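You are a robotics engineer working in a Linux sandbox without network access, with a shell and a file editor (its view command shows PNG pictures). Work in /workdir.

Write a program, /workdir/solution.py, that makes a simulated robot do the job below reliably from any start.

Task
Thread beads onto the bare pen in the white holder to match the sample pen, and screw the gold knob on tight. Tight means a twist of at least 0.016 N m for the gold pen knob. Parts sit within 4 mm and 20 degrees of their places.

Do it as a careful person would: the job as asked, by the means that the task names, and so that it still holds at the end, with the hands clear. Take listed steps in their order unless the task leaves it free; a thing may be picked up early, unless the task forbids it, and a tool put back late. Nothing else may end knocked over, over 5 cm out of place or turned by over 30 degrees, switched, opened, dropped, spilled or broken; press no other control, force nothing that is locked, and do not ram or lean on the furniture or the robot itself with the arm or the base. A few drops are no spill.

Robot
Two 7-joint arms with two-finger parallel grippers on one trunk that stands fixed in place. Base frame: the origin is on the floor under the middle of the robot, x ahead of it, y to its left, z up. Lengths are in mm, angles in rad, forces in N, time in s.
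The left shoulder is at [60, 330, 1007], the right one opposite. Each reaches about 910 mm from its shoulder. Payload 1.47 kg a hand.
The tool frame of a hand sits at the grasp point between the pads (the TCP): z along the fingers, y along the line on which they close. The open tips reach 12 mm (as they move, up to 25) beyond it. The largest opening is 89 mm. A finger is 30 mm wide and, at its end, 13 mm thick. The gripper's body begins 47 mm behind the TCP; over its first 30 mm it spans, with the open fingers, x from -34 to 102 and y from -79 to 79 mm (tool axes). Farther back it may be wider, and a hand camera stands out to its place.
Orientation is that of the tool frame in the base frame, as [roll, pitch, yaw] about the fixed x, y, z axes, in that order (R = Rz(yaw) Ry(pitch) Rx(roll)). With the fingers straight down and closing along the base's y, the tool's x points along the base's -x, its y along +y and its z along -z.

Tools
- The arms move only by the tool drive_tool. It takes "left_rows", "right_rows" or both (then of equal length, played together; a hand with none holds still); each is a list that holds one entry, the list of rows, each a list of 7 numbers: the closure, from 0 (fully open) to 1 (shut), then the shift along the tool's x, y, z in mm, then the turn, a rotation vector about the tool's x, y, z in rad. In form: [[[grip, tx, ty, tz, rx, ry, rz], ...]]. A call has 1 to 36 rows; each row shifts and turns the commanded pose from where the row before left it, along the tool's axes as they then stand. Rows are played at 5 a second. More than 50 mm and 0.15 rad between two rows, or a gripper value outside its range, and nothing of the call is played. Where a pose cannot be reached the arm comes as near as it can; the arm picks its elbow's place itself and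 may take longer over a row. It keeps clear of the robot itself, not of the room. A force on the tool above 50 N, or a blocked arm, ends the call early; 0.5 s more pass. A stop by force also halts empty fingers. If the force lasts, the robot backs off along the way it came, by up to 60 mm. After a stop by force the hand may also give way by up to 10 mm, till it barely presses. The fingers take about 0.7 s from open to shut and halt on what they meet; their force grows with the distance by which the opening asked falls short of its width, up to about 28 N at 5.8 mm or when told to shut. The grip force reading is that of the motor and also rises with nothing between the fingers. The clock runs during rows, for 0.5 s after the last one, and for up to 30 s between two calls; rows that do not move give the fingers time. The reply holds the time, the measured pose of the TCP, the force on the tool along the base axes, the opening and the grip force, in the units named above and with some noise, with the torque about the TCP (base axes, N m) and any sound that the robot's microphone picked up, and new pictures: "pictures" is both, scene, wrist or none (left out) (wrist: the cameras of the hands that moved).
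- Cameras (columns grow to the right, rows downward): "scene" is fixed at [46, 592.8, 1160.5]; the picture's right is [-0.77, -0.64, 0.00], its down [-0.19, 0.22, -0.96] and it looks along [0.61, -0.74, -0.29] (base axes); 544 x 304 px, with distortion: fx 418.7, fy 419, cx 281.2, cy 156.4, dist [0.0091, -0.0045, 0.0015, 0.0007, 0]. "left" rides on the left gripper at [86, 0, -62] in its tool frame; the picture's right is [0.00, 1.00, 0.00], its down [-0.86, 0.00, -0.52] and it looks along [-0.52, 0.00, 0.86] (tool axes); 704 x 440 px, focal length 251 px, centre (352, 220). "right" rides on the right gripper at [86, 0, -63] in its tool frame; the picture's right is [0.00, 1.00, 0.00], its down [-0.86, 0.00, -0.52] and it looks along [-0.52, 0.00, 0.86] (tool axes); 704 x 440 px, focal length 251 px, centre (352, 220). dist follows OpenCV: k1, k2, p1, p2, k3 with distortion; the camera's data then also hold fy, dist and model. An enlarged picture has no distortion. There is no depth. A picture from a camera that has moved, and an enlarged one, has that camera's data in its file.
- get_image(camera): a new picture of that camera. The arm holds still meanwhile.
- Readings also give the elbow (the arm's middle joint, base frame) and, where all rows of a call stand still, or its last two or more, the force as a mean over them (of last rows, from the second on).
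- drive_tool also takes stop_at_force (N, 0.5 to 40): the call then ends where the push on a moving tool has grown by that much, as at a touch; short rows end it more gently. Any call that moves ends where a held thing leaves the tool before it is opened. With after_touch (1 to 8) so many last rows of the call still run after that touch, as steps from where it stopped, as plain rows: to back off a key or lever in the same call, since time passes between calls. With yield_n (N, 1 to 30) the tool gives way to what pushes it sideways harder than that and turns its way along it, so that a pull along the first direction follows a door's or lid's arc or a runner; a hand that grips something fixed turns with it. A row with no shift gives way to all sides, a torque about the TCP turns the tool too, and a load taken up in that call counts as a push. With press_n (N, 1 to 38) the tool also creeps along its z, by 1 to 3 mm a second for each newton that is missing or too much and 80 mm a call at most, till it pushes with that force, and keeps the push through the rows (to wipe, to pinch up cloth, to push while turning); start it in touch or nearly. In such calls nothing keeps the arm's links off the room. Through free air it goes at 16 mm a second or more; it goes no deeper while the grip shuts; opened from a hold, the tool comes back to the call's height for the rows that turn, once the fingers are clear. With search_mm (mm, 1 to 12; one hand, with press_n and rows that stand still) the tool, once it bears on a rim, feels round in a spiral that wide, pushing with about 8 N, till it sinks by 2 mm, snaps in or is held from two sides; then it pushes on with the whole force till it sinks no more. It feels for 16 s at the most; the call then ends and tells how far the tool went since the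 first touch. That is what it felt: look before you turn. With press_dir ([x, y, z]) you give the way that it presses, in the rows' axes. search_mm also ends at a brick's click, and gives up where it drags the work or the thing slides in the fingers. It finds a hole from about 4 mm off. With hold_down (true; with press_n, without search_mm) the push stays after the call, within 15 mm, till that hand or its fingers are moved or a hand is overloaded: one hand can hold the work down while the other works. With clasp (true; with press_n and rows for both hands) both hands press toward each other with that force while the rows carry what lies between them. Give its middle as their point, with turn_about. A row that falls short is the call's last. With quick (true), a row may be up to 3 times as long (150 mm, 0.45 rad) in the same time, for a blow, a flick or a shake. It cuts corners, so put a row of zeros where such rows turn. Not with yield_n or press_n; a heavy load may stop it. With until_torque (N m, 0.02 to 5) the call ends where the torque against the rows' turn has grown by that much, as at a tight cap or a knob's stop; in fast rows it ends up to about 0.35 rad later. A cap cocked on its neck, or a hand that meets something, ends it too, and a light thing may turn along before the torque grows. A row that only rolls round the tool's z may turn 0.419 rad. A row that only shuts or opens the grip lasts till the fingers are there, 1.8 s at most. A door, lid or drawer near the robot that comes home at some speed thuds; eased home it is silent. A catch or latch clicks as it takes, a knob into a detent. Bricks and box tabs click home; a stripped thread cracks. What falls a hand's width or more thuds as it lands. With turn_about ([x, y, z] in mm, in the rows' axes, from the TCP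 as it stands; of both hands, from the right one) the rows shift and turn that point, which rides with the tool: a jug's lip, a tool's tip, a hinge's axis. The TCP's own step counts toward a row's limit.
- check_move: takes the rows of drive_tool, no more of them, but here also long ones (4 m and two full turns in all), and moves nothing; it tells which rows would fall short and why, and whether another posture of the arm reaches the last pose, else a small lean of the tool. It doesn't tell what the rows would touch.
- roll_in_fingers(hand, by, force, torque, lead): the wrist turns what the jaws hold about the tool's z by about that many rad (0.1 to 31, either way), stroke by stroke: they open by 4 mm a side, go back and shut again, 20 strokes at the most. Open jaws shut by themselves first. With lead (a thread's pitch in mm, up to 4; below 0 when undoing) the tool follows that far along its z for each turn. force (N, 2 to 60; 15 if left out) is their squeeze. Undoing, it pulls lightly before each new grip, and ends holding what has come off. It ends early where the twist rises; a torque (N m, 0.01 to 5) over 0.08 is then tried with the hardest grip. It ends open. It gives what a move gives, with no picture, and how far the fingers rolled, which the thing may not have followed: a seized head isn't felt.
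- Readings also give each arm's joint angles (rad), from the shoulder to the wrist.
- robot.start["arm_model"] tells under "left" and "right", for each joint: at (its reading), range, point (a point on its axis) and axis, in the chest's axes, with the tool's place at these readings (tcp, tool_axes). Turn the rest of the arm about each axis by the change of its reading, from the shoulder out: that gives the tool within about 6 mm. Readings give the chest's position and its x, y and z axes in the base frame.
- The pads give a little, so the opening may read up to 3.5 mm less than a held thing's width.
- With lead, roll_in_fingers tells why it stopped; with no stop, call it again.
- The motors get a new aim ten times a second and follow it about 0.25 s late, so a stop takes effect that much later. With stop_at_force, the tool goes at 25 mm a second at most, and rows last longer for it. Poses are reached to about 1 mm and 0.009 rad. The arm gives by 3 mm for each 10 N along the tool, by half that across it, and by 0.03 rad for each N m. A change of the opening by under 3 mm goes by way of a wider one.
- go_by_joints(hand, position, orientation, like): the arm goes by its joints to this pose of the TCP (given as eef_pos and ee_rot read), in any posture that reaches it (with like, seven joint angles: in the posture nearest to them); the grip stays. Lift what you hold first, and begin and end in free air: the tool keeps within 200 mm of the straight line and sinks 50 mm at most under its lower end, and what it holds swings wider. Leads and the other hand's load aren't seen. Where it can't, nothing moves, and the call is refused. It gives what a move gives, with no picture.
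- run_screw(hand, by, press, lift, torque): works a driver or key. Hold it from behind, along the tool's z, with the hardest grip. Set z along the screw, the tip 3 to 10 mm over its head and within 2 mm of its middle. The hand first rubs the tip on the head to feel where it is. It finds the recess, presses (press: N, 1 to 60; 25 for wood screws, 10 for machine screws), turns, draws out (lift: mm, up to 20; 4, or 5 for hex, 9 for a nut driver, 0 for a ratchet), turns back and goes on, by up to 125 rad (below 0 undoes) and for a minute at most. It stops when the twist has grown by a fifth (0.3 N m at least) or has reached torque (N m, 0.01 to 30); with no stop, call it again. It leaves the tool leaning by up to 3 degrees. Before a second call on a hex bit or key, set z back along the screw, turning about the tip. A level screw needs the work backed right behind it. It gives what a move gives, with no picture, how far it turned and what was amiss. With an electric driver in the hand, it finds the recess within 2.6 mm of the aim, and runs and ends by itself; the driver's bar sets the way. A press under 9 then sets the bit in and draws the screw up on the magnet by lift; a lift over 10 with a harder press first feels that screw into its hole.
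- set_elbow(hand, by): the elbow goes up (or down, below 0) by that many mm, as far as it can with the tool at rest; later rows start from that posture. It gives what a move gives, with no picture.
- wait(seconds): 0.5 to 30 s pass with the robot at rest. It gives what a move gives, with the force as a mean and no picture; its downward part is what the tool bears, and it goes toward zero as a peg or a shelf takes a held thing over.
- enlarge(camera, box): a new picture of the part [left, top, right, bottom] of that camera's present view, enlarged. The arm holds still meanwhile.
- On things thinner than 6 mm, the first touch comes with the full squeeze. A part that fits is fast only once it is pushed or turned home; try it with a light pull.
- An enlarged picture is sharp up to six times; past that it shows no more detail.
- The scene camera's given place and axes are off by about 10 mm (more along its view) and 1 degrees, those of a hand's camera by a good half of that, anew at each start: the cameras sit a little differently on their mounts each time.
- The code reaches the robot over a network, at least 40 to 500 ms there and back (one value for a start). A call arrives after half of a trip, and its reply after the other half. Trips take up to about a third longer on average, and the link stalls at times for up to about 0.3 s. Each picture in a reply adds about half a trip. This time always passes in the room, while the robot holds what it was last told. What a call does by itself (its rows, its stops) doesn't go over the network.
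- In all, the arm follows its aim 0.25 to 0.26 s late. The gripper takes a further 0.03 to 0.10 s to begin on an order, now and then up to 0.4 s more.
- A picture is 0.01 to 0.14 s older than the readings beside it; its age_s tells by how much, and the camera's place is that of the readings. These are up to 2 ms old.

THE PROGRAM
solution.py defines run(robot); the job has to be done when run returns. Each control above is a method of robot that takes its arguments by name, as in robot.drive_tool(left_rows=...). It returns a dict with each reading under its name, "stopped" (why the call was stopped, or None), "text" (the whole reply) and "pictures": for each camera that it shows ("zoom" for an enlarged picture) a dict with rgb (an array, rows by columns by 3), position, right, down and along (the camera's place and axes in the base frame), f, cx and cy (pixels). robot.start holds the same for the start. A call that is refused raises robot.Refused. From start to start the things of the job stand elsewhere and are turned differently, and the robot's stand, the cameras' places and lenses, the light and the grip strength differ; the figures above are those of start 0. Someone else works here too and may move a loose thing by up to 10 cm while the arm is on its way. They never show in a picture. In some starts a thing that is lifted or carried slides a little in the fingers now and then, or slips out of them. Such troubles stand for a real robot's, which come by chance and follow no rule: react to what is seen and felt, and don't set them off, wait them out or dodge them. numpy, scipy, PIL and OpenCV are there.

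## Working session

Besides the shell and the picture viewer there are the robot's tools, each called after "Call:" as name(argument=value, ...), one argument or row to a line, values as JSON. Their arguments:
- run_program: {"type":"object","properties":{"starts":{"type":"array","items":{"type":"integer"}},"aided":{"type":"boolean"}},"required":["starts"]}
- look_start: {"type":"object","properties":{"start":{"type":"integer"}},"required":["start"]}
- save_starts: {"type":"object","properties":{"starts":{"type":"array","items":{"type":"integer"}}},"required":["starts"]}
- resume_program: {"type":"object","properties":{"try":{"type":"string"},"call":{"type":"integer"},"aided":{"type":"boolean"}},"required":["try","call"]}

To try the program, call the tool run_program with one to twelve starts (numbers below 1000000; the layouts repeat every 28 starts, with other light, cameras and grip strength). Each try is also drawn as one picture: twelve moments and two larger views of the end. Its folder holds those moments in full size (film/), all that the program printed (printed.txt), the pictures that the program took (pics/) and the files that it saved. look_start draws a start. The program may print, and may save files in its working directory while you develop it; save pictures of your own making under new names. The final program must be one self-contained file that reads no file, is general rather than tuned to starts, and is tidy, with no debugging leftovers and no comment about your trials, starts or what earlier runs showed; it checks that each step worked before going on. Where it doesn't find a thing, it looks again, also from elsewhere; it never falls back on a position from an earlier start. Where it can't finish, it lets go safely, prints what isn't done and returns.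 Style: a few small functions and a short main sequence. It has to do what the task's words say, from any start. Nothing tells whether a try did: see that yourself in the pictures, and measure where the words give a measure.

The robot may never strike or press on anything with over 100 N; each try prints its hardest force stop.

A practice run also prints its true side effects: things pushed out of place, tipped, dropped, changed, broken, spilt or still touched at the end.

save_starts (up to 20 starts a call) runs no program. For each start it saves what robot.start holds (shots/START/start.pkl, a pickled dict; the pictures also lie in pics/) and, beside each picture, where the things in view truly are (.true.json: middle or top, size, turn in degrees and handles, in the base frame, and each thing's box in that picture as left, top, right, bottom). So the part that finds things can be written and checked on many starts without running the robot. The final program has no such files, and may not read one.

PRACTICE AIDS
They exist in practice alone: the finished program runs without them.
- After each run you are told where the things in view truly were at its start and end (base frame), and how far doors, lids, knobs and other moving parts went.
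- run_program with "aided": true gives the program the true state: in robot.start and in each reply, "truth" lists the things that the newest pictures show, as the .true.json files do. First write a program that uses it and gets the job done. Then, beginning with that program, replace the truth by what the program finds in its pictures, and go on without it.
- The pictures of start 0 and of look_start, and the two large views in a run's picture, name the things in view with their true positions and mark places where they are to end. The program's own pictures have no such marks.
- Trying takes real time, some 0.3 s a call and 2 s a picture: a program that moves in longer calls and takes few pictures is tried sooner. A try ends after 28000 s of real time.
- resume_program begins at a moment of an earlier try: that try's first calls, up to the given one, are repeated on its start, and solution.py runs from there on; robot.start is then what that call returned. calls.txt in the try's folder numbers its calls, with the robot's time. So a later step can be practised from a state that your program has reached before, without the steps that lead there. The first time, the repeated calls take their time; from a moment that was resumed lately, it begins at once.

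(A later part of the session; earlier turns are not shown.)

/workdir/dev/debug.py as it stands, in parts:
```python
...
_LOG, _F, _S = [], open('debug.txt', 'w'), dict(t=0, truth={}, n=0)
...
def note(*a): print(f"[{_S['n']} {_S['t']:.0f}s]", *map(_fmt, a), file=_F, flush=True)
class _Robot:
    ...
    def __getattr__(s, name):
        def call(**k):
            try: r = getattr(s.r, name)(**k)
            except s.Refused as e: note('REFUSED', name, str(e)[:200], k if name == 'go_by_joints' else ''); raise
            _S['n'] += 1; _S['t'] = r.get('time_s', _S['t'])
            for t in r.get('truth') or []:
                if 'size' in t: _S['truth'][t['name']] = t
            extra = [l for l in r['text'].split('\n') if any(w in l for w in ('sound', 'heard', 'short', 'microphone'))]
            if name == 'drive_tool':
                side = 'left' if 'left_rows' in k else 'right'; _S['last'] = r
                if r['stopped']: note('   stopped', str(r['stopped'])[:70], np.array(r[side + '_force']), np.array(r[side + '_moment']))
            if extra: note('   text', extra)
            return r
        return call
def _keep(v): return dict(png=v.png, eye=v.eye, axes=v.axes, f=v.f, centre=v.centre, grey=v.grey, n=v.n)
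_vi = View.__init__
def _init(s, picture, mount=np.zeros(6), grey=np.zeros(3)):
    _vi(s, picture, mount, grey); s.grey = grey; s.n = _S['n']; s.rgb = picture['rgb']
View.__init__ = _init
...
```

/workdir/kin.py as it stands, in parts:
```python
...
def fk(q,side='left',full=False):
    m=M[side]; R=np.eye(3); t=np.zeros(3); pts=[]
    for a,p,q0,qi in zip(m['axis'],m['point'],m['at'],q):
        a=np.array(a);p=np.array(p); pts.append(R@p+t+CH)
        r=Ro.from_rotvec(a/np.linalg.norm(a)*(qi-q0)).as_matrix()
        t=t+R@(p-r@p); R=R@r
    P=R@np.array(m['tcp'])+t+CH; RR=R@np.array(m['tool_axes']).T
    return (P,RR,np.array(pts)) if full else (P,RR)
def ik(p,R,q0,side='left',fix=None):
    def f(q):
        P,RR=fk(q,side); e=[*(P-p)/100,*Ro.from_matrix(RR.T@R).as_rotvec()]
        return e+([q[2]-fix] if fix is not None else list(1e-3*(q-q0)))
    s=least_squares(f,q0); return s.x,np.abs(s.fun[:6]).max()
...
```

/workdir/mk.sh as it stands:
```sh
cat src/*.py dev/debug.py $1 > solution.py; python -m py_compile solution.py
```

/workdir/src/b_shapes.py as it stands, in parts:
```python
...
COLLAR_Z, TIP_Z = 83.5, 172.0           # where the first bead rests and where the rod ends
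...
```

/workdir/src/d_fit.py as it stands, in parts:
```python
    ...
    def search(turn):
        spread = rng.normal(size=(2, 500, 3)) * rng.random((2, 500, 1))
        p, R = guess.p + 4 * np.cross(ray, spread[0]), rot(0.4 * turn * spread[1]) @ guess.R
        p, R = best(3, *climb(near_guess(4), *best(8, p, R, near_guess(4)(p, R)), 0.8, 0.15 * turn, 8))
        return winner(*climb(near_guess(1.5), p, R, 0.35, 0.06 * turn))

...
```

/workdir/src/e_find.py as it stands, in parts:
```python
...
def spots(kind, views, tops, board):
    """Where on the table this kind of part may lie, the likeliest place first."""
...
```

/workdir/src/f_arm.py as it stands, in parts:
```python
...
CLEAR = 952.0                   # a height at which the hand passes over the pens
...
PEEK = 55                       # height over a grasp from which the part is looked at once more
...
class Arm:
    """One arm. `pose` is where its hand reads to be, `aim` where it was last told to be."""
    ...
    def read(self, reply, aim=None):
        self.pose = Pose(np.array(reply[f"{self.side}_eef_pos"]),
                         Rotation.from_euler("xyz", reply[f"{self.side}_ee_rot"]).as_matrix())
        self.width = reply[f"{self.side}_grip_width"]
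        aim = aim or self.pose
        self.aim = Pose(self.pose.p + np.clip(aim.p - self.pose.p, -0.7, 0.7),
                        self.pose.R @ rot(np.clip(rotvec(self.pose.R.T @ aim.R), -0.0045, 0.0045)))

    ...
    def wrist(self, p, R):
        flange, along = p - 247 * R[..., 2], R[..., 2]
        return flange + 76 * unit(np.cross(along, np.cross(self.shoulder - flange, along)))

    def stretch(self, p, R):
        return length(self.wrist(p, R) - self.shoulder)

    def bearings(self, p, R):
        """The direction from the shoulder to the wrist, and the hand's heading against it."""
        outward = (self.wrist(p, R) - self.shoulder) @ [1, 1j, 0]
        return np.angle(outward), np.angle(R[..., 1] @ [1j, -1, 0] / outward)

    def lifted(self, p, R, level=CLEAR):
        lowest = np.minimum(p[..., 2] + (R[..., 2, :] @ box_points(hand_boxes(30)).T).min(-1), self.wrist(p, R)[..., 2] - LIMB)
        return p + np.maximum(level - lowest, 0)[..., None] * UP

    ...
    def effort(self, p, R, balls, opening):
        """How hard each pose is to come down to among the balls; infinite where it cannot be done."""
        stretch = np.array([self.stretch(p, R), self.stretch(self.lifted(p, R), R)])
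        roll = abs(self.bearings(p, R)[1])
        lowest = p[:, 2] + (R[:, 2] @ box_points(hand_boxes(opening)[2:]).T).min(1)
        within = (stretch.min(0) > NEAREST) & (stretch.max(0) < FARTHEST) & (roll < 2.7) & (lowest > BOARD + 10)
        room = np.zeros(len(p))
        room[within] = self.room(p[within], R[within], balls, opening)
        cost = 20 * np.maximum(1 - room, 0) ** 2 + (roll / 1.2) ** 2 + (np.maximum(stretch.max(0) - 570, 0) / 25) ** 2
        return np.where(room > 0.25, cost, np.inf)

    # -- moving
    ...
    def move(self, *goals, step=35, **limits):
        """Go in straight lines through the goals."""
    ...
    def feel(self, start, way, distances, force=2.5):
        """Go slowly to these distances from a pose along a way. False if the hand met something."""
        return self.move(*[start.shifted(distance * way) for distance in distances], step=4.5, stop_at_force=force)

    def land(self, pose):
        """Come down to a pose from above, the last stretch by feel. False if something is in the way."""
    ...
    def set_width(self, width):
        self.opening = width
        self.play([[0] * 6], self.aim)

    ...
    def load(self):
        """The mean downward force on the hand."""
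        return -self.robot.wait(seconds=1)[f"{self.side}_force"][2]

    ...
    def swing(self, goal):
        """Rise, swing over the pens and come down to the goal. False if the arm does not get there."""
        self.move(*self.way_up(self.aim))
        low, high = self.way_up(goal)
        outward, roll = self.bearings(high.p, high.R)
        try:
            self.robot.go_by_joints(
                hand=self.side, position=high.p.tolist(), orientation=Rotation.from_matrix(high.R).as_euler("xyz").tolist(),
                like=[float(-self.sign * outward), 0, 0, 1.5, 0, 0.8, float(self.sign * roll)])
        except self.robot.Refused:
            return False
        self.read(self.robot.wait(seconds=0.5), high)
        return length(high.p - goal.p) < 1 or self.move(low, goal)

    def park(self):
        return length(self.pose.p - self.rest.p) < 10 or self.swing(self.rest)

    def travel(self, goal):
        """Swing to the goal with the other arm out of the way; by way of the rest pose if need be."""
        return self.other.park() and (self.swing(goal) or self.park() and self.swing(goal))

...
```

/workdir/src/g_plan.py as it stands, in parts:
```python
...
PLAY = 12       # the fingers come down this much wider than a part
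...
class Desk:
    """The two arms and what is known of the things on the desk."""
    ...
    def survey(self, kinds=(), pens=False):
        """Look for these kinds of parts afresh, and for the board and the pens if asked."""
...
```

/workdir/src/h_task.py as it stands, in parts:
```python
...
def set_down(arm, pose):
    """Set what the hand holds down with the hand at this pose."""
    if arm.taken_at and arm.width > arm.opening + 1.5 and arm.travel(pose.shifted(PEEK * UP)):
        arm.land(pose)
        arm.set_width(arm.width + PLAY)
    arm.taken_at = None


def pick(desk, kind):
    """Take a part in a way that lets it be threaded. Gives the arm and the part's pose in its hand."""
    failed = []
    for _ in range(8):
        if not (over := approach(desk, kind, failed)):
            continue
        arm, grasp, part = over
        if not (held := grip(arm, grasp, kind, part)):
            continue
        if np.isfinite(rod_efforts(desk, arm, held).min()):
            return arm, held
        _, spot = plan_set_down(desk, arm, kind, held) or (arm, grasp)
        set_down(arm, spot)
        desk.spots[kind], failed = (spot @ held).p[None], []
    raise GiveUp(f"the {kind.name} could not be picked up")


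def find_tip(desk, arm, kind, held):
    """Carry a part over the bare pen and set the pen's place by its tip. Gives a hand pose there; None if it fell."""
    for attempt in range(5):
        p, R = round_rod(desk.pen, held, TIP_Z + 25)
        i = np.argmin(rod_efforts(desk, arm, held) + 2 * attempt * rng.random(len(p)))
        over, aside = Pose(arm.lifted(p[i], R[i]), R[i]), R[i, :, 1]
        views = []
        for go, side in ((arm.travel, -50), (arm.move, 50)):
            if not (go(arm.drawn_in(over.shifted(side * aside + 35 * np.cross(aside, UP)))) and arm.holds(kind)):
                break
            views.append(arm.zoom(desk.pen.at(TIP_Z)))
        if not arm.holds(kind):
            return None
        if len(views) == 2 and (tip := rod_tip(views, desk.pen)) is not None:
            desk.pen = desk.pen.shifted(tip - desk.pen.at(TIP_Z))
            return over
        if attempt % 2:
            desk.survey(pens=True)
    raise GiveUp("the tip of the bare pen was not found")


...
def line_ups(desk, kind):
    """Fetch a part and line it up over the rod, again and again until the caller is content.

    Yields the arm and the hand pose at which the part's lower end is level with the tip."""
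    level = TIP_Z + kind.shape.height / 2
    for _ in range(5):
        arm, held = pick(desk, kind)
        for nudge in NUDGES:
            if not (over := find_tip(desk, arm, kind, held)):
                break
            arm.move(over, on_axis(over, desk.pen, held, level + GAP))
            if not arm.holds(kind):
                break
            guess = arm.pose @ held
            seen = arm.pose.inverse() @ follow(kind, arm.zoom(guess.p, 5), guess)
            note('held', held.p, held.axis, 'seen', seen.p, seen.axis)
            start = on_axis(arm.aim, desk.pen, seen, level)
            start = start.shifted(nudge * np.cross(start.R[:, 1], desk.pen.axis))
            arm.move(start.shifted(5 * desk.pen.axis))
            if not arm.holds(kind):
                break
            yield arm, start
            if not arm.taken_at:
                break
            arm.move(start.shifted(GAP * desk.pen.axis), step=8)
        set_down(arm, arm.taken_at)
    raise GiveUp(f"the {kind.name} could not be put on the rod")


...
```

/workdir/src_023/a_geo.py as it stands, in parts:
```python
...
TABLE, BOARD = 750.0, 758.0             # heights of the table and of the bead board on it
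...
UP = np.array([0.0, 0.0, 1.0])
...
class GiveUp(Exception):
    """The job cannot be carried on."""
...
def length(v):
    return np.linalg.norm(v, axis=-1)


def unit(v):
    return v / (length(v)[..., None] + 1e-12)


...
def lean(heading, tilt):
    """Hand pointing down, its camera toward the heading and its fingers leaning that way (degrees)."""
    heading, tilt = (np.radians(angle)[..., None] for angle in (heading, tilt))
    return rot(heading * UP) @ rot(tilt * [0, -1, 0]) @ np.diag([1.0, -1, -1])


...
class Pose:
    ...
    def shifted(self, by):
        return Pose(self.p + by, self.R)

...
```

Call:
resume_program(
  try="027_start21",
  call=147,
)

```text
start 21: the program ran to its end; ended at 271 s after 8 calls; force stops 0; side effects: bead green is still touched; picture: runs/029_start21/film.png
truly, at the start (base frame, mm): bare pen stand middle [813.0, 21.0, 844.0], turned 158.0 degrees; blue hexagon bead middle [637.0, -31.0, 763.0], turned 85.0 degrees; white round bead middle [661.0, -163.0, 756.0], turned -173.0 degrees; purple flower bead middle [603.0, 238.0, 754.0], turned 153.0 degrees; green cube bead middle [715.0, 267.0, 756.0], turned 92.0 degrees; red barrel bead middle [698.0, 15.0, 764.0], turned -105.0 degrees; yellow star bead middle [600.0, 20.0, 754.0], turned 49.0 degrees; pink round bead middle [763.0, 184.0, 765.0], turned -152.0 degrees; gold pen knob middle [638.0, 15.0, 766.0], turned -106.0 degrees; black round bead middle [651.0, 138.0, 765.0], turned -67.0 degrees
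truly, at the end (base frame, mm): bare pen stand middle [813.0, 21.0, 844.0], turned 158.0 degrees; blue hexagon bead middle [814.0, 21.0, 847.0], turned 61.0 degrees; white round bead middle [814.0, 21.0, 859.0], turned -135.0 degrees; purple flower bead middle [813.0, 21.0, 869.0], turned 127.0 degrees; green cube bead middle [714.0, 268.0, 1003.0], turned 91.0 degrees; red barrel bead middle [698.0, 15.0, 764.0], turned -105.0 degrees; yellow star bead middle [600.0, 20.0, 754.0], turned 49.0 degrees; pink round bead middle [763.0, 184.0, 765.0], turned -152.0 degrees; gold pen knob middle [638.0, 15.0, 766.0], turned -106.0 degrees; black round bead middle [651.0, 138.0, 765.0], turned -67.0 degrees; orange cube bead middle [712.0, 88.0, 764.0], turned 25.0 degrees; swatch card middle [900.0, 273.0, 751.0], turned -86.0 degrees; cream bead board middle [710.0, 35.0, 754.0], turned -90.0 degrees; finished sample pen middle [762.0, -95.0, 849.0], turned -90.0 degrees; top left drawer middle [778.0, 440.0, 624.0], slid to 0.0 (shut 0.0, open 360.0); face cloth middle [954.0, 520.0, 753.0]
truly, parts that move: top left drawer slides from 0 (shut) to 360 (open) mm: 0 at the start, 0 to 0 on the way, 0 at the end
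start q [0.819, 0.728, -1.255, 1.405, -2.073, -0.782, 2.583] [704.5, 267.8, 1026.0] [-3.138, -0.782, 0.021] elbow [236.7, 212.9, 1213.3] 264.7
same refused it found no way there; nothing moved
time_s: 266.9
left_eef_pos: [704.5, 267.6, 1026.2]
left_ee_rot: [-3.14, -0.784, 0.021]
left_force: [-0.4, 0.3, 0.1]
left_moment: [0.0, -0.02, 0.02]
left_grip_width: 13.2
left_gripper_force: 15.1
left_
elbow q [0.511, 0.513, -0.597, 1.316, -2.794, -0.614, 3.051] [704.5, 267.6, 1026.2] [-3.14, -0.784, 0.021] elbow [232.5, 267.1, 1240.5] 266.9
goal refused it found no way there; nothing moved
time_s: 268.5
left_eef_pos: [704.5, 267.8, 1026.0]
left_ee_rot: [-3.138, -0.782, 0.021]
left_force: [-0.3, 0.6, 0.2]
left_moment: [-0.04, -0.02, 0.01]
left_grip_width: 13.2
left_gripper_force: 14.8
le
elbow q [0.513, 0.515, -0.6, 1.316, -2.793, -0.614, 3.051] [704.5, 267.8, 1026.0] [-3.138, -0.782, 0.021] elbow [232.5, 267.1, 1240.5] 268.5
goal refused it found no way there; nothing moved
time_s: 270.1
left_eef_pos: [704.5, 267.8, 1026.0]
left_ee_rot: [-3.138, -0.782, 0.021]
left_force: [-0.4, 0.3, -0.3]
left_moment: [0.02, 0.01, -0.01]
left_grip_width: 13.2
left_gripper_force: 14.5
le
elbow q [0.513, 0.515, -0.6, 1.316, -2.793, -0.614, 3.051] [704.5, 267.8, 1026.0] [-3.138, -0.782, 0.021] elbow [232.5, 267.1, 1240.5] 270.1
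goal refused it found no way there; nothing moved
```

```bash
cd /workdir && grep -h -B1 REFUSED runs/023_start{0,24,6,20}/debug.txt runs/027_start{0,15}/debug.txt | sed -E 's/([0-9]\.[0-9][0-9])[0-9]+/\1/g' | cut -c1-250; cat > t20.py <<'E'
from kin import *
q0=np.array([0.819, 0.728, -1.255, 1.405, -2.073, -0.782, 2.583])
def dev(qa,qb):
    A,B=fk(qa)[0],fk(qb)[0]; P=np.array([fk(qa+(qb-qa)*t)[0] for t in np.linspace(0,1,21)])
    d=B-A; t=np.clip((P-A)@d/(d@d+1e-9),0,1)
    return np.linalg.norm(P-A-t[:,None]*d,axis=1).max().round(), (min(A[2],B[2])-P[:,2].min()).round()
rest=ik(np.array([380,480,1080]),Ro.from_euler('xyz',[3.1416,-0.1745,0]).as_matrix(),np.array([-0.5, 0, 0, 1.5, 0, 0.8, -0.5]),fix=0)[0]
goal=ik(np.array([792.4, 84.4, 1025.3]),Ro.from_euler('xyz',[3.1, -0.7, -0.3]).as_matrix(),np.array([0.3, 0, 0, 1.5, 0, 0.8, 0]),fix=0)[0]
print(rest,goal,dev(q0,rest),dev(q0,goal))
for z in (1026,1100,1200):
  for tilt in (45,60,75,90):
    q=q0
    for t in np.linspace(0,1,8):
        q,e=ik(np.array([704,268,1026+(z-1026)*t]),Ro.from_euler('xyz',[3.14,-np.radians(45+(tilt-45)*t),0.02]).as_matrix(),q)
    print(z,tilt,q,dev(q,rest),dev(q,goal))
E
python t20.py
```

```text
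[278 451s]    width left 11 -> 15.80 18.50 [-0.5 -0.3  0.7] at [ 549.9 -137.   780.6]
[279 453s] REFUSED go_by_joints it found no way there; nothing moved {'hand': 'left', 'position': [636.50, 30.74, 1021.08], 'orientation': [-3.13, -1.13, -0.49], 'like': [0.47, 0, 0, 1.5, 0, 0.8, -0.00]}
[279 453s] REFUSED go_by_joints it found no way there; nothing moved {'hand': 'left', 'position': [649.27, 34.44, 1021.09], 'orientation': [-3.13, -1.13, -0.66], 'like': [0.41, 0, 0, 1.5, 0, 0.8, -0.24]}
--
[340 558s] SURVEY {'pens': True}
[341 561s] REFUSED go_by_joints it found no way there; nothing moved {'hand': 'left', 'position': [500.0, 200.00, 1060.0], 'orientation': [3.14, -0.61, -0.17], 'like': [0.33, 0, 0, 1.5, 0, 0.8, 0.16]}
--
[426 717s]   rod_tip -> None TRUE [640.0, 106.0, 850.0] tilt 15
[427 721s] REFUSED go_by_joints it found no way there; nothing moved {'hand': 'left', 'position': [549.19, -137.41, 1025.74], 'orientation': [3.14, 0.43, 3.10], 'like': [0.88, 0, 0, 1.5, 0, 0.8, -2.29]}
--
[286 446s]    width right 11 -> 15.20 11.40 [ 0.1  0.  -0.3] at [ 557.7 -281.   778.5]
[287 449s] REFUSED go_by_joints it found no way there; nothing moved {'hand': 'right', 'position': [647.07, -36.60, 1031.06], 'orientation': [3.13, -1.30, -0.03], 'like': [0.61, 0, 0, 1.5, 0, 0.8, 0.65]}
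[288 450s] REFUSED go_by_joints it found no way there; nothing moved {'hand': 'right', 'position': [656.98, -28.15, 1031.14], 'orientation': [3.12, -1.30, -0.20], 'like': [0.69, 0, 0, 1.5, 0, 0.8, 0.91]}
--
[360 561s] knob depth 0.25
[364 568s] REFUSED go_by_joints it found no way there; nothing moved {'hand': 'right', 'position': [647.50, -36.40, 1031.15], 'orientation': [3.13, -1.30, -0.04], 'like': [0.61, 0, 0, 1.5, 0, 0.8, 0.67]}
[365 568s] REFUSED go_by_joints it found no way there; nothing moved {'hand': 'right', 'position': [647.50, -36.40, 1031.15], 'orientation': [3.13, -1.30, -0.04], 'like': [0.61, 0, 0, 1.5, 0, 0.8, 0.67]}
--
[399 619s]   spots {'bla': [551.0, 37.0, 765.0], 'ora': [612.0, -13.0, 765.0], 'gol': [556.0, -279.0, 758.0]} [array([ 0.7 , -0.  , -7.59, -3.5 , -2.79, -1.02]), array([-2.19,  1.01, -8.06, -0.99,  1.24, -3.9 ])]
[399 619s] REFUSED go_by_joints it found no way there; nothing moved {'hand': 'right', 'position': [645.97, -36.48, 1030.86], 'orientation': [-3.13, -1.30, -0.06], 'like': [0.62, 0, 0, 1.5, 0, 0.8, 0.67]}
--
[297 479s]    width left 11 -> 15.90 18.30 [0.2 0.4 0.7] at [531.3 216.  783.2]
[298 481s] REFUSED go_by_joints it found no way there; nothing moved {'hand': 'left', 'position': [645.92, 74.38, 1061.17], 'orientation': [-3.13, -1.30, -0.42], 'like': [0.41, 0, 0, 1.5, 0, 0.8, -0.00]}
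--
[309 497s] depth 1.73 17.50
[311 499s] REFUSED go_by_joints it found no way there; nothing moved {'hand': 'left', 'position': [645.60, 74.27, 1061.17], 'orientation': [-3.13, -1.30, -0.42], 'like': [0.41, 0, 0, 1.5, 0, 0.8, -0.00]}
[311 499s] REFUSED go_by_joints it found no way there; nothing moved {'hand': 'left', 'position': [683.62, 80.11, 1031.22], 'orientation': [-3.13, -1.30, -0.94], 'like': [0.21, 0, 0, 1.5, 0, 0.8, -0.73]}
[311 499s] SURVEY {'pens': True}
[311 499s] REFUSED go_by_joints it found no way there; nothing moved {'hand': 'left', 'position': [500.0, 209.88, 1060.0], 'orientation': [3.14, -0.61, -0.17], 'like': [0.30, 0, 0, 1.5, 0, 0.8, 0.13]}
[311 499s] REFUSED go_by_joints it found no way there; nothing moved {'hand': 'left', 'position': [620.0, 360.80, 1050.0], 'orientation': [3.14, -0.73, -1.30], 'like': [-0.39, 0, 0, 1.5, 0, 0.8, -1.69]}
--
[222 399s]   spots {'whi': [616.0, -75.0, 756.0], 'pur': [716.0, 177.0, 758.0], 'gre': [672.0, 154.0, 756.0], 'red': [789.0, -63.0, 765.0], 'yel': [633.0, -172.0, 761.0], 'pin': [758.0, 178.0, 758.0], 'bla': [661.0, 29.0, 763.0], 'ora': [723.0, -18.0
[222 399s] REFUSED go_by_joints it found no way there; nothing moved {'hand': 'right', 'position': [713.43, -158.86, 1024.00], 'orientation': [3.13, 0.17, 3.02], 'like': [0.28, 0, 0, 1.5, 0, 0.8, -2.74]}
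--
[329 498s]    width left 11 -> 15.70 17.20 [1.3 0.6 3. ] at [ 548.6 -136.8  779.3]
[330 501s] REFUSED go_by_joints it found no way there; nothing moved {'hand': 'left', 'position': [637.98, 29.34, 1021.09], 'orientation': [3.13, -1.13, -0.48], 'like': [0.47, 0, 0, 1.5, 0, 0.8, -0.01]}
[333 506s] REFUSED go_by_joints it found no way there; nothing moved {'hand': 'left', 'position': [637.98, 29.34, 1021.09], 'orientation': [3.13, -1.13, -0.48], 'like': [0.47, 0, 0, 1.5, 0, 0.8, -0.01]}
[333 506s] REFUSED go_by_joints it found no way there; nothing moved {'hand': 'left', 'position': [650.65, 32.77, 1021.08], 'orientation': [3.13, -1.13, -0.66], 'like': [0.41, 0, 0, 1.5, 0, 0.8, -0.24]}
--
[85 145s]    width left 9 -> 13.90 17.90 [-0.1 -0.3 -0.3] at [ 495.9 -183.9  777.2]
[86 148s] REFUSED go_by_joints it found no way there; nothing moved {'hand': 'left', 'position': [612.55, -242.00, 1021.17], 'orientation': [-3.13, -1.12, -0.83], 'like': [0.79, 0, 0, 1.5, 0, 0.8, -0.02]}
[-0.49 -0.56  0.    2.27  0.09  1.27 -0.51] [ 0.32  0.6   0.    1.35  0.06  0.49 -0.04] (np.float64(291.0), np.float64(0.0)) (np.float64(110.0), np.float64(-0.0))
1026 45 [ 0.82  0.72 -1.25  1.42 -2.07 -0.77  2.57] (np.float64(289.0), np.float64(0.0)) (np.float64(109.0), np.float64(-0.0))
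1026 60 [ 0.48  0.25 -0.52  1.82 -2.25 -0.09  2.35] (np.float64(204.0), np.float64(0.0)) (np.float64(73.0), np.float64(-0.0))
1026 75 [ 0.34  0.17 -0.24  2.   -2.82  0.34  2.91] (np.float64(190.0), np.float64(0.0)) (np.float64(37.0), np.float64(0.0))
1026 90 [ 0.42  0.18 -0.29  2.17 -2.92  0.78  3.04] (np.float64(178.0), np.float64(0.0)) (np.float64(43.0), np.float64(36.0))
1100 45 [ 0.72  0.76 -1.32  1.11 -2.11 -1.    2.74] (np.float64(344.0), np.float64(0.0)) (np.float64(156.0), np.float64(-0.0))
1100 60 [ 1.02  0.44 -1.28  1.64 -2.07 -0.44  2.39] (np.float64(237.0), np.float64(0.0)) (np.float64(92.0), np.float64(-0.0))
1100 75 [ 0.55  0.1  -0.49  1.88 -2.68  0.15  2.76] (np.float64(197.0), np.float64(0.0)) (np.float64(56.0), np.float64(0.0))
1100 90 [ 0.54  0.07 -0.42  2.08 -2.89  0.59  2.96] (np.float64(182.0), np.float64(4.0)) (np.float64(33.0), np.float64(1.0))
1200 45 [ 0.36  0.92 -1.77  0.46 -1.57 -1.38  2.98] (np.float64(519.0), np.float64(0.0)) (np.float64(218.0), np.float64(-0.0))
1200 60 [ 0.89  0.6  -1.43  1.2  -2.12 -0.82  2.68] (np.float64(316.0), np.float64(0.0)) (np.float64(135.0), np.float64(0.0))
1200 75 [ 1.23  0.18 -1.33  1.69 -2.2  -0.15  2.35] (np.float64(212.0), np.float64(0.0)) (np.float64(94.0), np.float64(0.0))
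1200 90 [ 0.83 -0.02 -0.73  1.89 -2.76  0.33  2.76] (np.float64(191.0), np.float64(0.0)) (np.float64(39.0), np.float64(0.0))
```

```bash
cd /workdir && cat > dev/probe.py <<'E'

def _run(robot):
    robot.start = robot.wait(seconds=0.5)
    desk = Desk(robot); arm = desk.arms[0]; arm.opening = 8
    def show(name, r=None):
        r = r or robot.wait(seconds=0.5); arm.read(r)
        print(name, 'q', r['left_joint angles'], r['left_eef_pos'], r['left_ee_rot'], 'elbow', r['left_elbow'], r['time_s'])
    def go(name, **k):
        try:
            show(name, robot.go_by_joints(hand='left', **k)); return True
        except robot.Refused as e:
            print(name, 'refused', e); return False
    P = lambda p, e: Pose(np.array(p), Rotation.from_euler('xyz', e).as_matrix())
    goal = dict(position=[792.4, 84.4, 1025.3], orientation=[3.14, -0.78, -0.3], like=[0.3, 0, 0, 1.5, 0, 0.8, 0])
    show('start')
    r = robot.check_move(left_rows=[[[0.9, 0, 100, 0, 0, 0, 0]]]); print(r['text'][:400])
    for p, e in (([792.4, 84.4, 1025.3], [3.14, -0.78, -0.3]), ([792.4, 84.4, 1025.3], [3.14, -1.1, -0.3]), ([700, 84.4, 1025.3], [3.14, -1.2, -0.3]), ([600, 200, 1080], [3.14, -1.3, -0.2]), ([600, 200, 1080], [3.14, -0.3, -0.2])):
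        print(arm.move(P(p, e))); show('straight')
        if go('goal', **goal): break
E
sh mk.sh dev/probe.py
```

```text
(no output)
```

Call:
resume_program(
  try="027_start21",
  call=147,
)

```text
start 21: the program ran to its end; ended at 280 s after 12 calls; force stops 0; side effects: bead green is still touched; picture: runs/030_start21/film.png
truly, at the start (base frame, mm): bare pen stand middle [813.0, 21.0, 844.0], turned 158.0 degrees; blue hexagon bead middle [637.0, -31.0, 763.0], turned 85.0 degrees; white round bead middle [661.0, -163.0, 756.0], turned -173.0 degrees; purple flower bead middle [603.0, 238.0, 754.0], turned 153.0 degrees; green cube bead middle [715.0, 267.0, 756.0], turned 92.0 degrees; red barrel bead middle [698.0, 15.0, 764.0], turned -105.0 degrees; yellow star bead middle [600.0, 20.0, 754.0], turned 49.0 degrees; pink round bead middle [763.0, 184.0, 765.0], turned -152.0 degrees; gold pen knob middle [638.0, 15.0, 766.0], turned -106.0 degrees; black round bead middle [651.0, 138.0, 765.0], turned -67.0 degrees
truly, at the end (base frame, mm): bare pen stand middle [813.0, 21.0, 844.0], turned 158.0 degrees; blue hexagon bead middle [814.0, 21.0, 847.0], turned 61.0 degrees; white round bead middle [814.0, 21.0, 859.0], turned -135.0 degrees; purple flower bead middle [813.0, 21.0, 869.0], turned 127.0 degrees; green cube bead middle [802.0, 82.0, 1003.0], turned 72.0 degrees; red barrel bead middle [698.0, 15.0, 764.0], turned -105.0 degrees; yellow star bead middle [600.0, 20.0, 754.0], turned 49.0 degrees; pink round bead middle [763.0, 184.0, 765.0], turned -152.0 degrees; gold pen knob middle [638.0, 15.0, 766.0], turned -106.0 degrees; orange cube bead middle [712.0, 88.0, 764.0], turned 25.0 degrees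; cream bead board middle [710.0, 35.0, 754.0], turned -90.0 degrees; finished sample pen middle [762.0, -95.0, 849.0], turned -90.0 degrees; black round bead middle [651.0, 138.0, 765.0], turned -67.0 degrees; purple exercise book middle [980.0, -8.0, 760.0], turned -85.0 degrees; plastic sticker wallet middle [1003.0, 24.0, 764.0], turned -72.0 degrees; swatch card middle [900.0, 273.0, 751.0], turned -86.0 degrees
truly, parts that move: top left drawer slides from 0 (shut) to 360 (open) mm: 0 at the start, 0 to 0 on the way, 0 at the end
start q [0.819, 0.728, -1.255, 1.405, -2.073, -0.782, 2.583] [704.5, 267.8, 1026.0] [-3.138, -0.782, 0.021] elbow [236.7, 212.9, 1213.3] 266.1
every row is in reach
False
straight q [0.456, 1.1, -1.23, 0.475, -1.932, -1.072, 2.936] [760.4, 153.8, 1025.8] [3.14, -0.784, -0.178] elbow [324.3, 256.2, 1127.5] 269.8
goal refused it found no way there; nothing moved
True
straight q [0.73, 0.846, -0.934, 1.248, -1.501, -0.508, 2.005] [793.5, 84.2, 1024.0] [-3.141, -1.101, -0.303] elbow [265.2, 201.1, 1174.3] 273.3
goal refused it found no way there; nothing moved
True
straight q [1.285, 0.808, -1.342, 1.988, -0.737, -0.693, 1.314] [698.5, 82.6, 1025.7] [-3.136, -1.199, -0.309] elbow [172.2, 135.4, 1201.3] 276.8
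goal q [0.318, 0.571, 0.009, 1.445, -0.052, 0.347, 0.061] [792.1, 84.1, 1025.1] [3.142, -0.779, -0.304] elbow [251.5, 268.4, 1224.6] 279.6
```

```bash
cd /workdir && cat > t21.py <<'E'
import re,glob,numpy as np
rows=[]
for f in sorted(glob.glob('runs/02[0237]_*/debug.txt')):
    L=open(f).read().split('\n'); plan=None
    for i,l in enumerate(L):
        m=re.search(r'plan (\w+) .* (\d) cost (\S+) tilt (\S+) .* roll (\S+)',l)
        if m: plan=m
        m=re.search(r'width (\w+) \d+ -> .* at \[(.*)\]',l)
        if m and plan:
            p=np.array(m[2].split(),float); tilt=np.radians(float(plan[4])); roll=float(plan[5])
            if p[2]<800 and 0<tilt<1:
                sh=np.array([60,330*(1 if m[1]=='left' else -1),1007]); r=np.hypot(*(p-sh)[:2])
                z=np.array([np.sin(tilt)*np.cos(roll),np.sin(tilt)*np.sin(roll),-np.cos(tilt)])
                fl=np.array([r,0,p[2]-1007])-247*z; o=np.cross(z,np.cross(-fl,z)); w=fl+76*o/np.linalg.norm(o); d=np.linalg.norm(w)
                fore=-np.arcsin(w[2]/d)+np.arccos(d/650)+0.15
                q6=np.arctan2(-z[2],z[0])-fore
                rows.append((q6,z[1],np.degrees(tilt),roll,d,f[5:-10],'REFUSED' in L[i+1]))
            plan=None
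print(len(rows))
for r in sorted(rows)[:60]: print('%.2f lat %.2f tilt %.0f roll %.2f d %.0f %s %s'%r)
print(np.histogram([r[0] for r in rows],np.arange(-0.8,1.3,0.1)))
E
python t21.py
```

```text
158
-0.70 lat 0.02 tilt 45 roll 0.03 d 341 022_start10 False
-0.70 lat 0.08 tilt 45 roll 0.11 d 339 023_start10 False
-0.69 lat 0.01 tilt 45 roll 0.01 d 336 027_start10 True
-0.60 lat 0.02 tilt 45 roll 0.03 d 372 027_start10 False
-0.56 lat 0.14 tilt 45 roll 0.20 d 375 023_start10 False
-0.49 lat -0.01 tilt 45 roll -0.02 d 411 023_start10 False
-0.49 lat -0.01 tilt 45 roll -0.02 d 412 027_start10 False
-0.47 lat 0.01 tilt 45 roll 0.02 d 427 027_start17 True
-0.44 lat 0.10 tilt 45 roll 0.14 d 434 027_start21 True
-0.44 lat 0.11 tilt 45 roll 0.15 d 435 023_start21 False
-0.44 lat 0.27 tilt 45 roll 0.39 d 412 022_start21 False
-0.43 lat 0.03 tilt 45 roll 0.04 d 433 022_start21 False
-0.43 lat 0.11 tilt 45 roll 0.16 d 436 022_start21 False
-0.43 lat -0.14 tilt 45 roll -0.20 d 429 023_start10 False
-0.43 lat -0.32 tilt 45 roll -0.47 d 403 027_start20 False
-0.43 lat 0.04 tilt 40 roll 0.07 d 381 022_start10 False
-0.42 lat -0.14 tilt 45 roll -0.20 d 429 027_start10 False
-0.42 lat -0.16 tilt 45 roll -0.23 d 430 022_start10 False
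-0.40 lat -0.21 tilt 40 roll -0.34 d 373 022_start10 False
-0.38 lat 0.13 tilt 45 roll 0.18 d 449 027_start20 False
-0.38 lat 0.13 tilt 45 roll 0.18 d 450 023_start20 False
-0.37 lat 0.14 tilt 45 roll 0.20 d 450 022_start20 False
-0.35 lat 0.04 tilt 35 roll 0.07 d 354 027_start5 False
-0.34 lat 0.06 tilt 40 roll 0.10 d 422 027_start20 False
-0.34 lat -0.47 tilt 45 roll -0.73 d 385 023_start27 False
-0.32 lat 0.05 tilt 40 roll 0.08 d 424 022_start10 False
-0.31 lat 0.14 tilt 35 roll 0.25 d 373 023_start24 False
-0.28 lat -0.12 tilt 45 roll -0.17 d 485 022_start21 False
-0.28 lat 0.02 tilt 45 roll 0.03 d 490 023_start21 False
-0.27 lat -0.32 tilt 35 roll -0.59 d 342 027_start5 False
-0.26 lat 0.03 tilt 35 roll 0.05 d 394 027_start5 False
-0.26 lat -0.47 tilt 45 roll -0.73 d 421 027_start10 False
-0.25 lat -0.48 tilt 45 roll -0.74 d 423 023_start10 False
-0.22 lat -0.05 tilt 35 roll -0.09 d 409 023_start22 False
-0.22 lat 0.07 tilt 35 roll 0.13 d 410 027_start22 False
-0.21 lat -0.11 tilt 35 roll -0.19 d 409 022_start22 False
-0.19 lat 0.38 tilt 45 roll 0.57 d 474 022_start21 False
-0.19 lat -0.47 tilt 45 roll -0.73 d 442 023_start6 False
-0.19 lat 0.38 tilt 45 roll 0.57 d 474 023_start21 False
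-0.19 lat 0.38 tilt 45 roll 0.57 d 475 027_start21 False
-0.17 lat 0.35 tilt 45 roll 0.52 d 491 022_start21 False
-0.15 lat 0.22 tilt 40 roll 0.35 d 474 022_start10 False
-0.15 lat -0.16 tilt 25 roll -0.38 d 316 023_start24 False
-0.14 lat 0.02 tilt 40 roll 0.03 d 500 027_start20 False
-0.12 lat -0.43 tilt 40 roll -0.74 d 429 022_start10 False
-0.12 lat -0.19 tilt 25 roll -0.46 d 320 027_start24 False
-0.12 lat -0.04 tilt 45 roll -0.06 d 551 027_start21 False
-0.12 lat 0.43 tilt 45 roll 0.65 d 489 023_start10 False
-0.12 lat -0.08 tilt 45 roll -0.11 d 551 023_start21 False
-0.10 lat 0.03 tilt 30 roll 0.07 d 418 023_start22 False
-0.09 lat -0.01 tilt 30 roll -0.02 d 420 027_start22 False
-0.09 lat -0.06 tilt 30 roll -0.13 d 419 022_start22 False
-0.09 lat -0.22 tilt 25 roll -0.55 d 326 022_start24 False
-0.05 lat 0.03 tilt 35 roll 0.06 d 483 027_start22 False
-0.05 lat 0.02 tilt 35 roll 0.03 d 483 022_start22 False
-0.05 lat -0.52 tilt 45 roll -0.82 d 481 023_start21 False
-0.04 lat 0.01 tilt 30 roll 0.02 d 434 027_start5 False
-0.03 lat -0.11 tilt 35 roll -0.20 d 484 023_start22 False
-0.02 lat 0.06 tilt 45 roll 0.08 d 578 027_start22 False
-0.02 lat -0.04 tilt 45 roll -0.05 d 578 022_start22 False
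(array([ 1,  2,  2, 13,  9,  9, 13, 12,  6, 16, 14, 18, 18,  9,  8,  5,  0,
        2,  1,  0]), array([-8.00000000e-01, -7.00000000e-01, -6.00000000e-01, -5.00000000e-01,
       -4.00000000e-01, -3.00000000e-01, -2.00000000e-01, -1.00000000e-01,
       -2.22044605e-16,  1.00000000e-01,  2.00000000e-01,  3.00000000e-01,
        4.00000000e-01,  5.00000000e-01,  6.00000000e-01,  7.00000000e-01,
        8.00000000e-01,  9.00000000e-01,  1.00000000e+00,  1.10000000e+00,
        1.20000000e+00]))
```

```bash
cd /workdir && cp -r src src_027 && python - <<'E'
import re
f='src/f_arm.py'; s=open(f).read()
s=s.replace('''    def lifted(self, p, R, level=CLEAR):''','''    def fold(self, p, R):
        """How much steeper the hand points than the forearm. Well below zero the wrist may flip over."""
        reach = self.wrist(p, R) - self.shoulder
        forearm = np.arccos(np.minimum(length(reach) / 650, 1)) - np.arcsin(unit(reach)[..., 2]) + 0.15
        return np.arctan2(-R[..., 2, 2], (R[..., 2] * unit(reach * (1 - UP))).sum(-1)) - forearm

    def lifted(self, p, R, level=CLEAR):''')
s=s.replace('''        cost = 20 * np.maximum(1 - room, 0) ** 2 + (roll / 1.2) ** 2 + (np.maximum(stretch.max(0) - 570, 0) / 25) ** 2
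        return np.where(room > 0.25, cost, np.inf)
''','''        strains = [(1 - room) * 4.5, roll / 1.2, (stretch.max(0) - 570) / 25, -(self.fold(p, R) + 0.05) / 0.15]
        return np.where(room > 0.25, (np.maximum(strains, 0) ** 2).sum(0), np.inf)
''')
s=s.replace('''        except self.robot.Refused:
            return False
        self.read(self.robot.wait(seconds=0.5), high)
        return length(high.p - goal.p) < 1 or self.move(low, goal)
''','''            self.read(self.robot.wait(seconds=0.5), high)
        except self.robot.Refused:
            if abs(roll - self.bearings(self.aim.p, self.aim.R)[1]) > 2.5 or not self.move(high):
                return False
        return length(high.p - goal.p) < 1 or self.move(low, goal)
''')
s=s.replace('"""Rise, swing over the pens and come down to the goal. False if the arm does not get there."""','"""Rise, swing over the pens by the joints or else in a line, and come down. False if the goal is missed."""')
open(f,'w').write(s)

f='src/h_task.py'; s=open(f).read()
s=s.replace('''    """Set what the hand holds down with the hand at this pose."""
    if arm.taken_at and arm.width > arm.opening + 1.5 and arm.travel(pose.shifted(PEEK * UP)):
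        arm.land(pose)
        arm.set_width(arm.width + PLAY)
''','''    """Set what the hand holds down with the hand at this pose, or else straight below where it is."""
    if arm.taken_at and arm.width > arm.opening + 1.5:
        if arm.travel(pose.shifted(PEEK * UP)):
            arm.land(pose)
        else:
            arm.feel(arm.aim, -UP, [arm.aim.p[2] - TABLE])
        arm.set_width(arm.width + PLAY)
''')
s=s.replace('''def pick(desk, kind):
    """Take a part in a way that lets it be threaded. Gives the arm and the part's pose in its hand."""
    failed = []
    for _ in range(8):''','''def pick(desk, kind, failed):
    """Take a part in a way that lets it be threaded. Gives the arm and the part's pose in its hand."""
    for _ in range(8):''')
s=s.replace('''        desk.spots[kind], failed = (spot @ held).p[None], []
''','''        desk.spots[kind] = (spot @ held).p[None]
        failed.clear()
''')
s=s.replace('''    """Carry a part over the bare pen and set the pen's place by its tip. Gives a hand pose there; None if it fell."""''','''    """Carry a part over the bare pen and set the pen's place by its tip. Gives a hand pose there, or None."""''')
s=s.replace('''        if attempt % 2:
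            desk.survey(pens=True)
    raise GiveUp("the tip of the bare pen was not found")
''','''        if len(views) == 2 and attempt % 2:
            desk.survey(pens=True)
    return None
''')
s=s.replace('''    level = TIP_Z + kind.shape.height / 2
    for _ in range(5):
        arm, held = pick(desk, kind)''','''    level, failed = TIP_Z + kind.shape.height / 2, []
    for _ in range(6):
        arm, held = pick(desk, kind, failed)''')
open(f,'w').write(s)

f='dev/debug.py'; s=open(f).read()
s=s.replace("""            if extra: note('   text', extra)
""","""            if extra: note('   text', extra)
            for side in ('left', 'right'):
                q = r.get(side + '_joint angles')
                if q:
                    odd = abs(q[4]) > 1.5 or q[5] < -0.3 or abs(q[2]) > 1.0
                    if odd and name in ('drive_tool', 'go_by_joints') and q != _S.get('q' + side) and (k.get('hand') == side or side + '_rows' in k) and not k.get('quick') and length(np.array(q) - _S.get('q' + side, 0)) > 0.25: note('   posture', side, np.array(q), 'z', r[side + '_eef_pos'][2]); _S['q' + side] = q
""")
open(f,'w').write(s)
E
cat t19.py; sh mk.sh; python - <<'E'
import sys; sys.path.insert(0,'.')
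import pickle,glob,numpy as np
src=''.join(open(f).read() for f in sorted(glob.glob('src/*.py'))); g={'note':print,'__name__':'x'}
import types; m=types.ModuleType('x'); sys.modules['x']=m; m.note=print; exec(src,m.__dict__)
class R: start=pickle.load(open(glob.glob('shots/*/start.pkl')[0],'rb'))
a=m.Arm(R,'left')
for z in (1025,900,778): print(a.fold(np.array([688,198,z]),m.lean(-12,45)))
print(a.fold(a.first_pose.p,a.first_pose.R))
E
```

```text
from ev import *
class A(Arm):
    def __init__(s,side):
        s.side,s.sign=side,1 if side=='left' else -1; s.shoulder=np.array([60,330*s.sign,1007])
T=truth(15); d=Desk.__new__(Desk); d.arms=[A('left'),A('right')]; d.threaded=BEADS[:1]
def pen(n): t=T[n]; return Pose(np.r_[t['centre'][:2],t['foot_top_z'][0]],rot(np.radians(t['yaw'])*UP))
d.pen,d.sample=pen('bare pen stand'),pen('finished sample pen'); b=T['cream bead board']; d.board=Pose(np.r_[b['centre'][:2],758.],rot(np.radians(b['yaw']+90)*UP))
d.spots={k:np.array([T[tn(k)]['centre']]) for k in BEADS[1:]+[KNOB]}
for dx in (-1,0,1,2,3):
  for ax in ([-.89,0,.45],[0,1,0.]):
    part=Pose(np.array([507.+dx,-184,757.4]),turn_onto(UP,unit(np.array(ax)))); NOTES.clear()
    print(dx,ax,off_board(d.board,part.p).round(1),bool(plan_grasp(d,BEADS[1],part,[])),[np.round(x,1) if not isinstance(x,str) else x for x in NOTES[0][2:]])
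0.12417757134643803
-0.21211530484100638
-0.4739752890011223
1.2752175291367176
```

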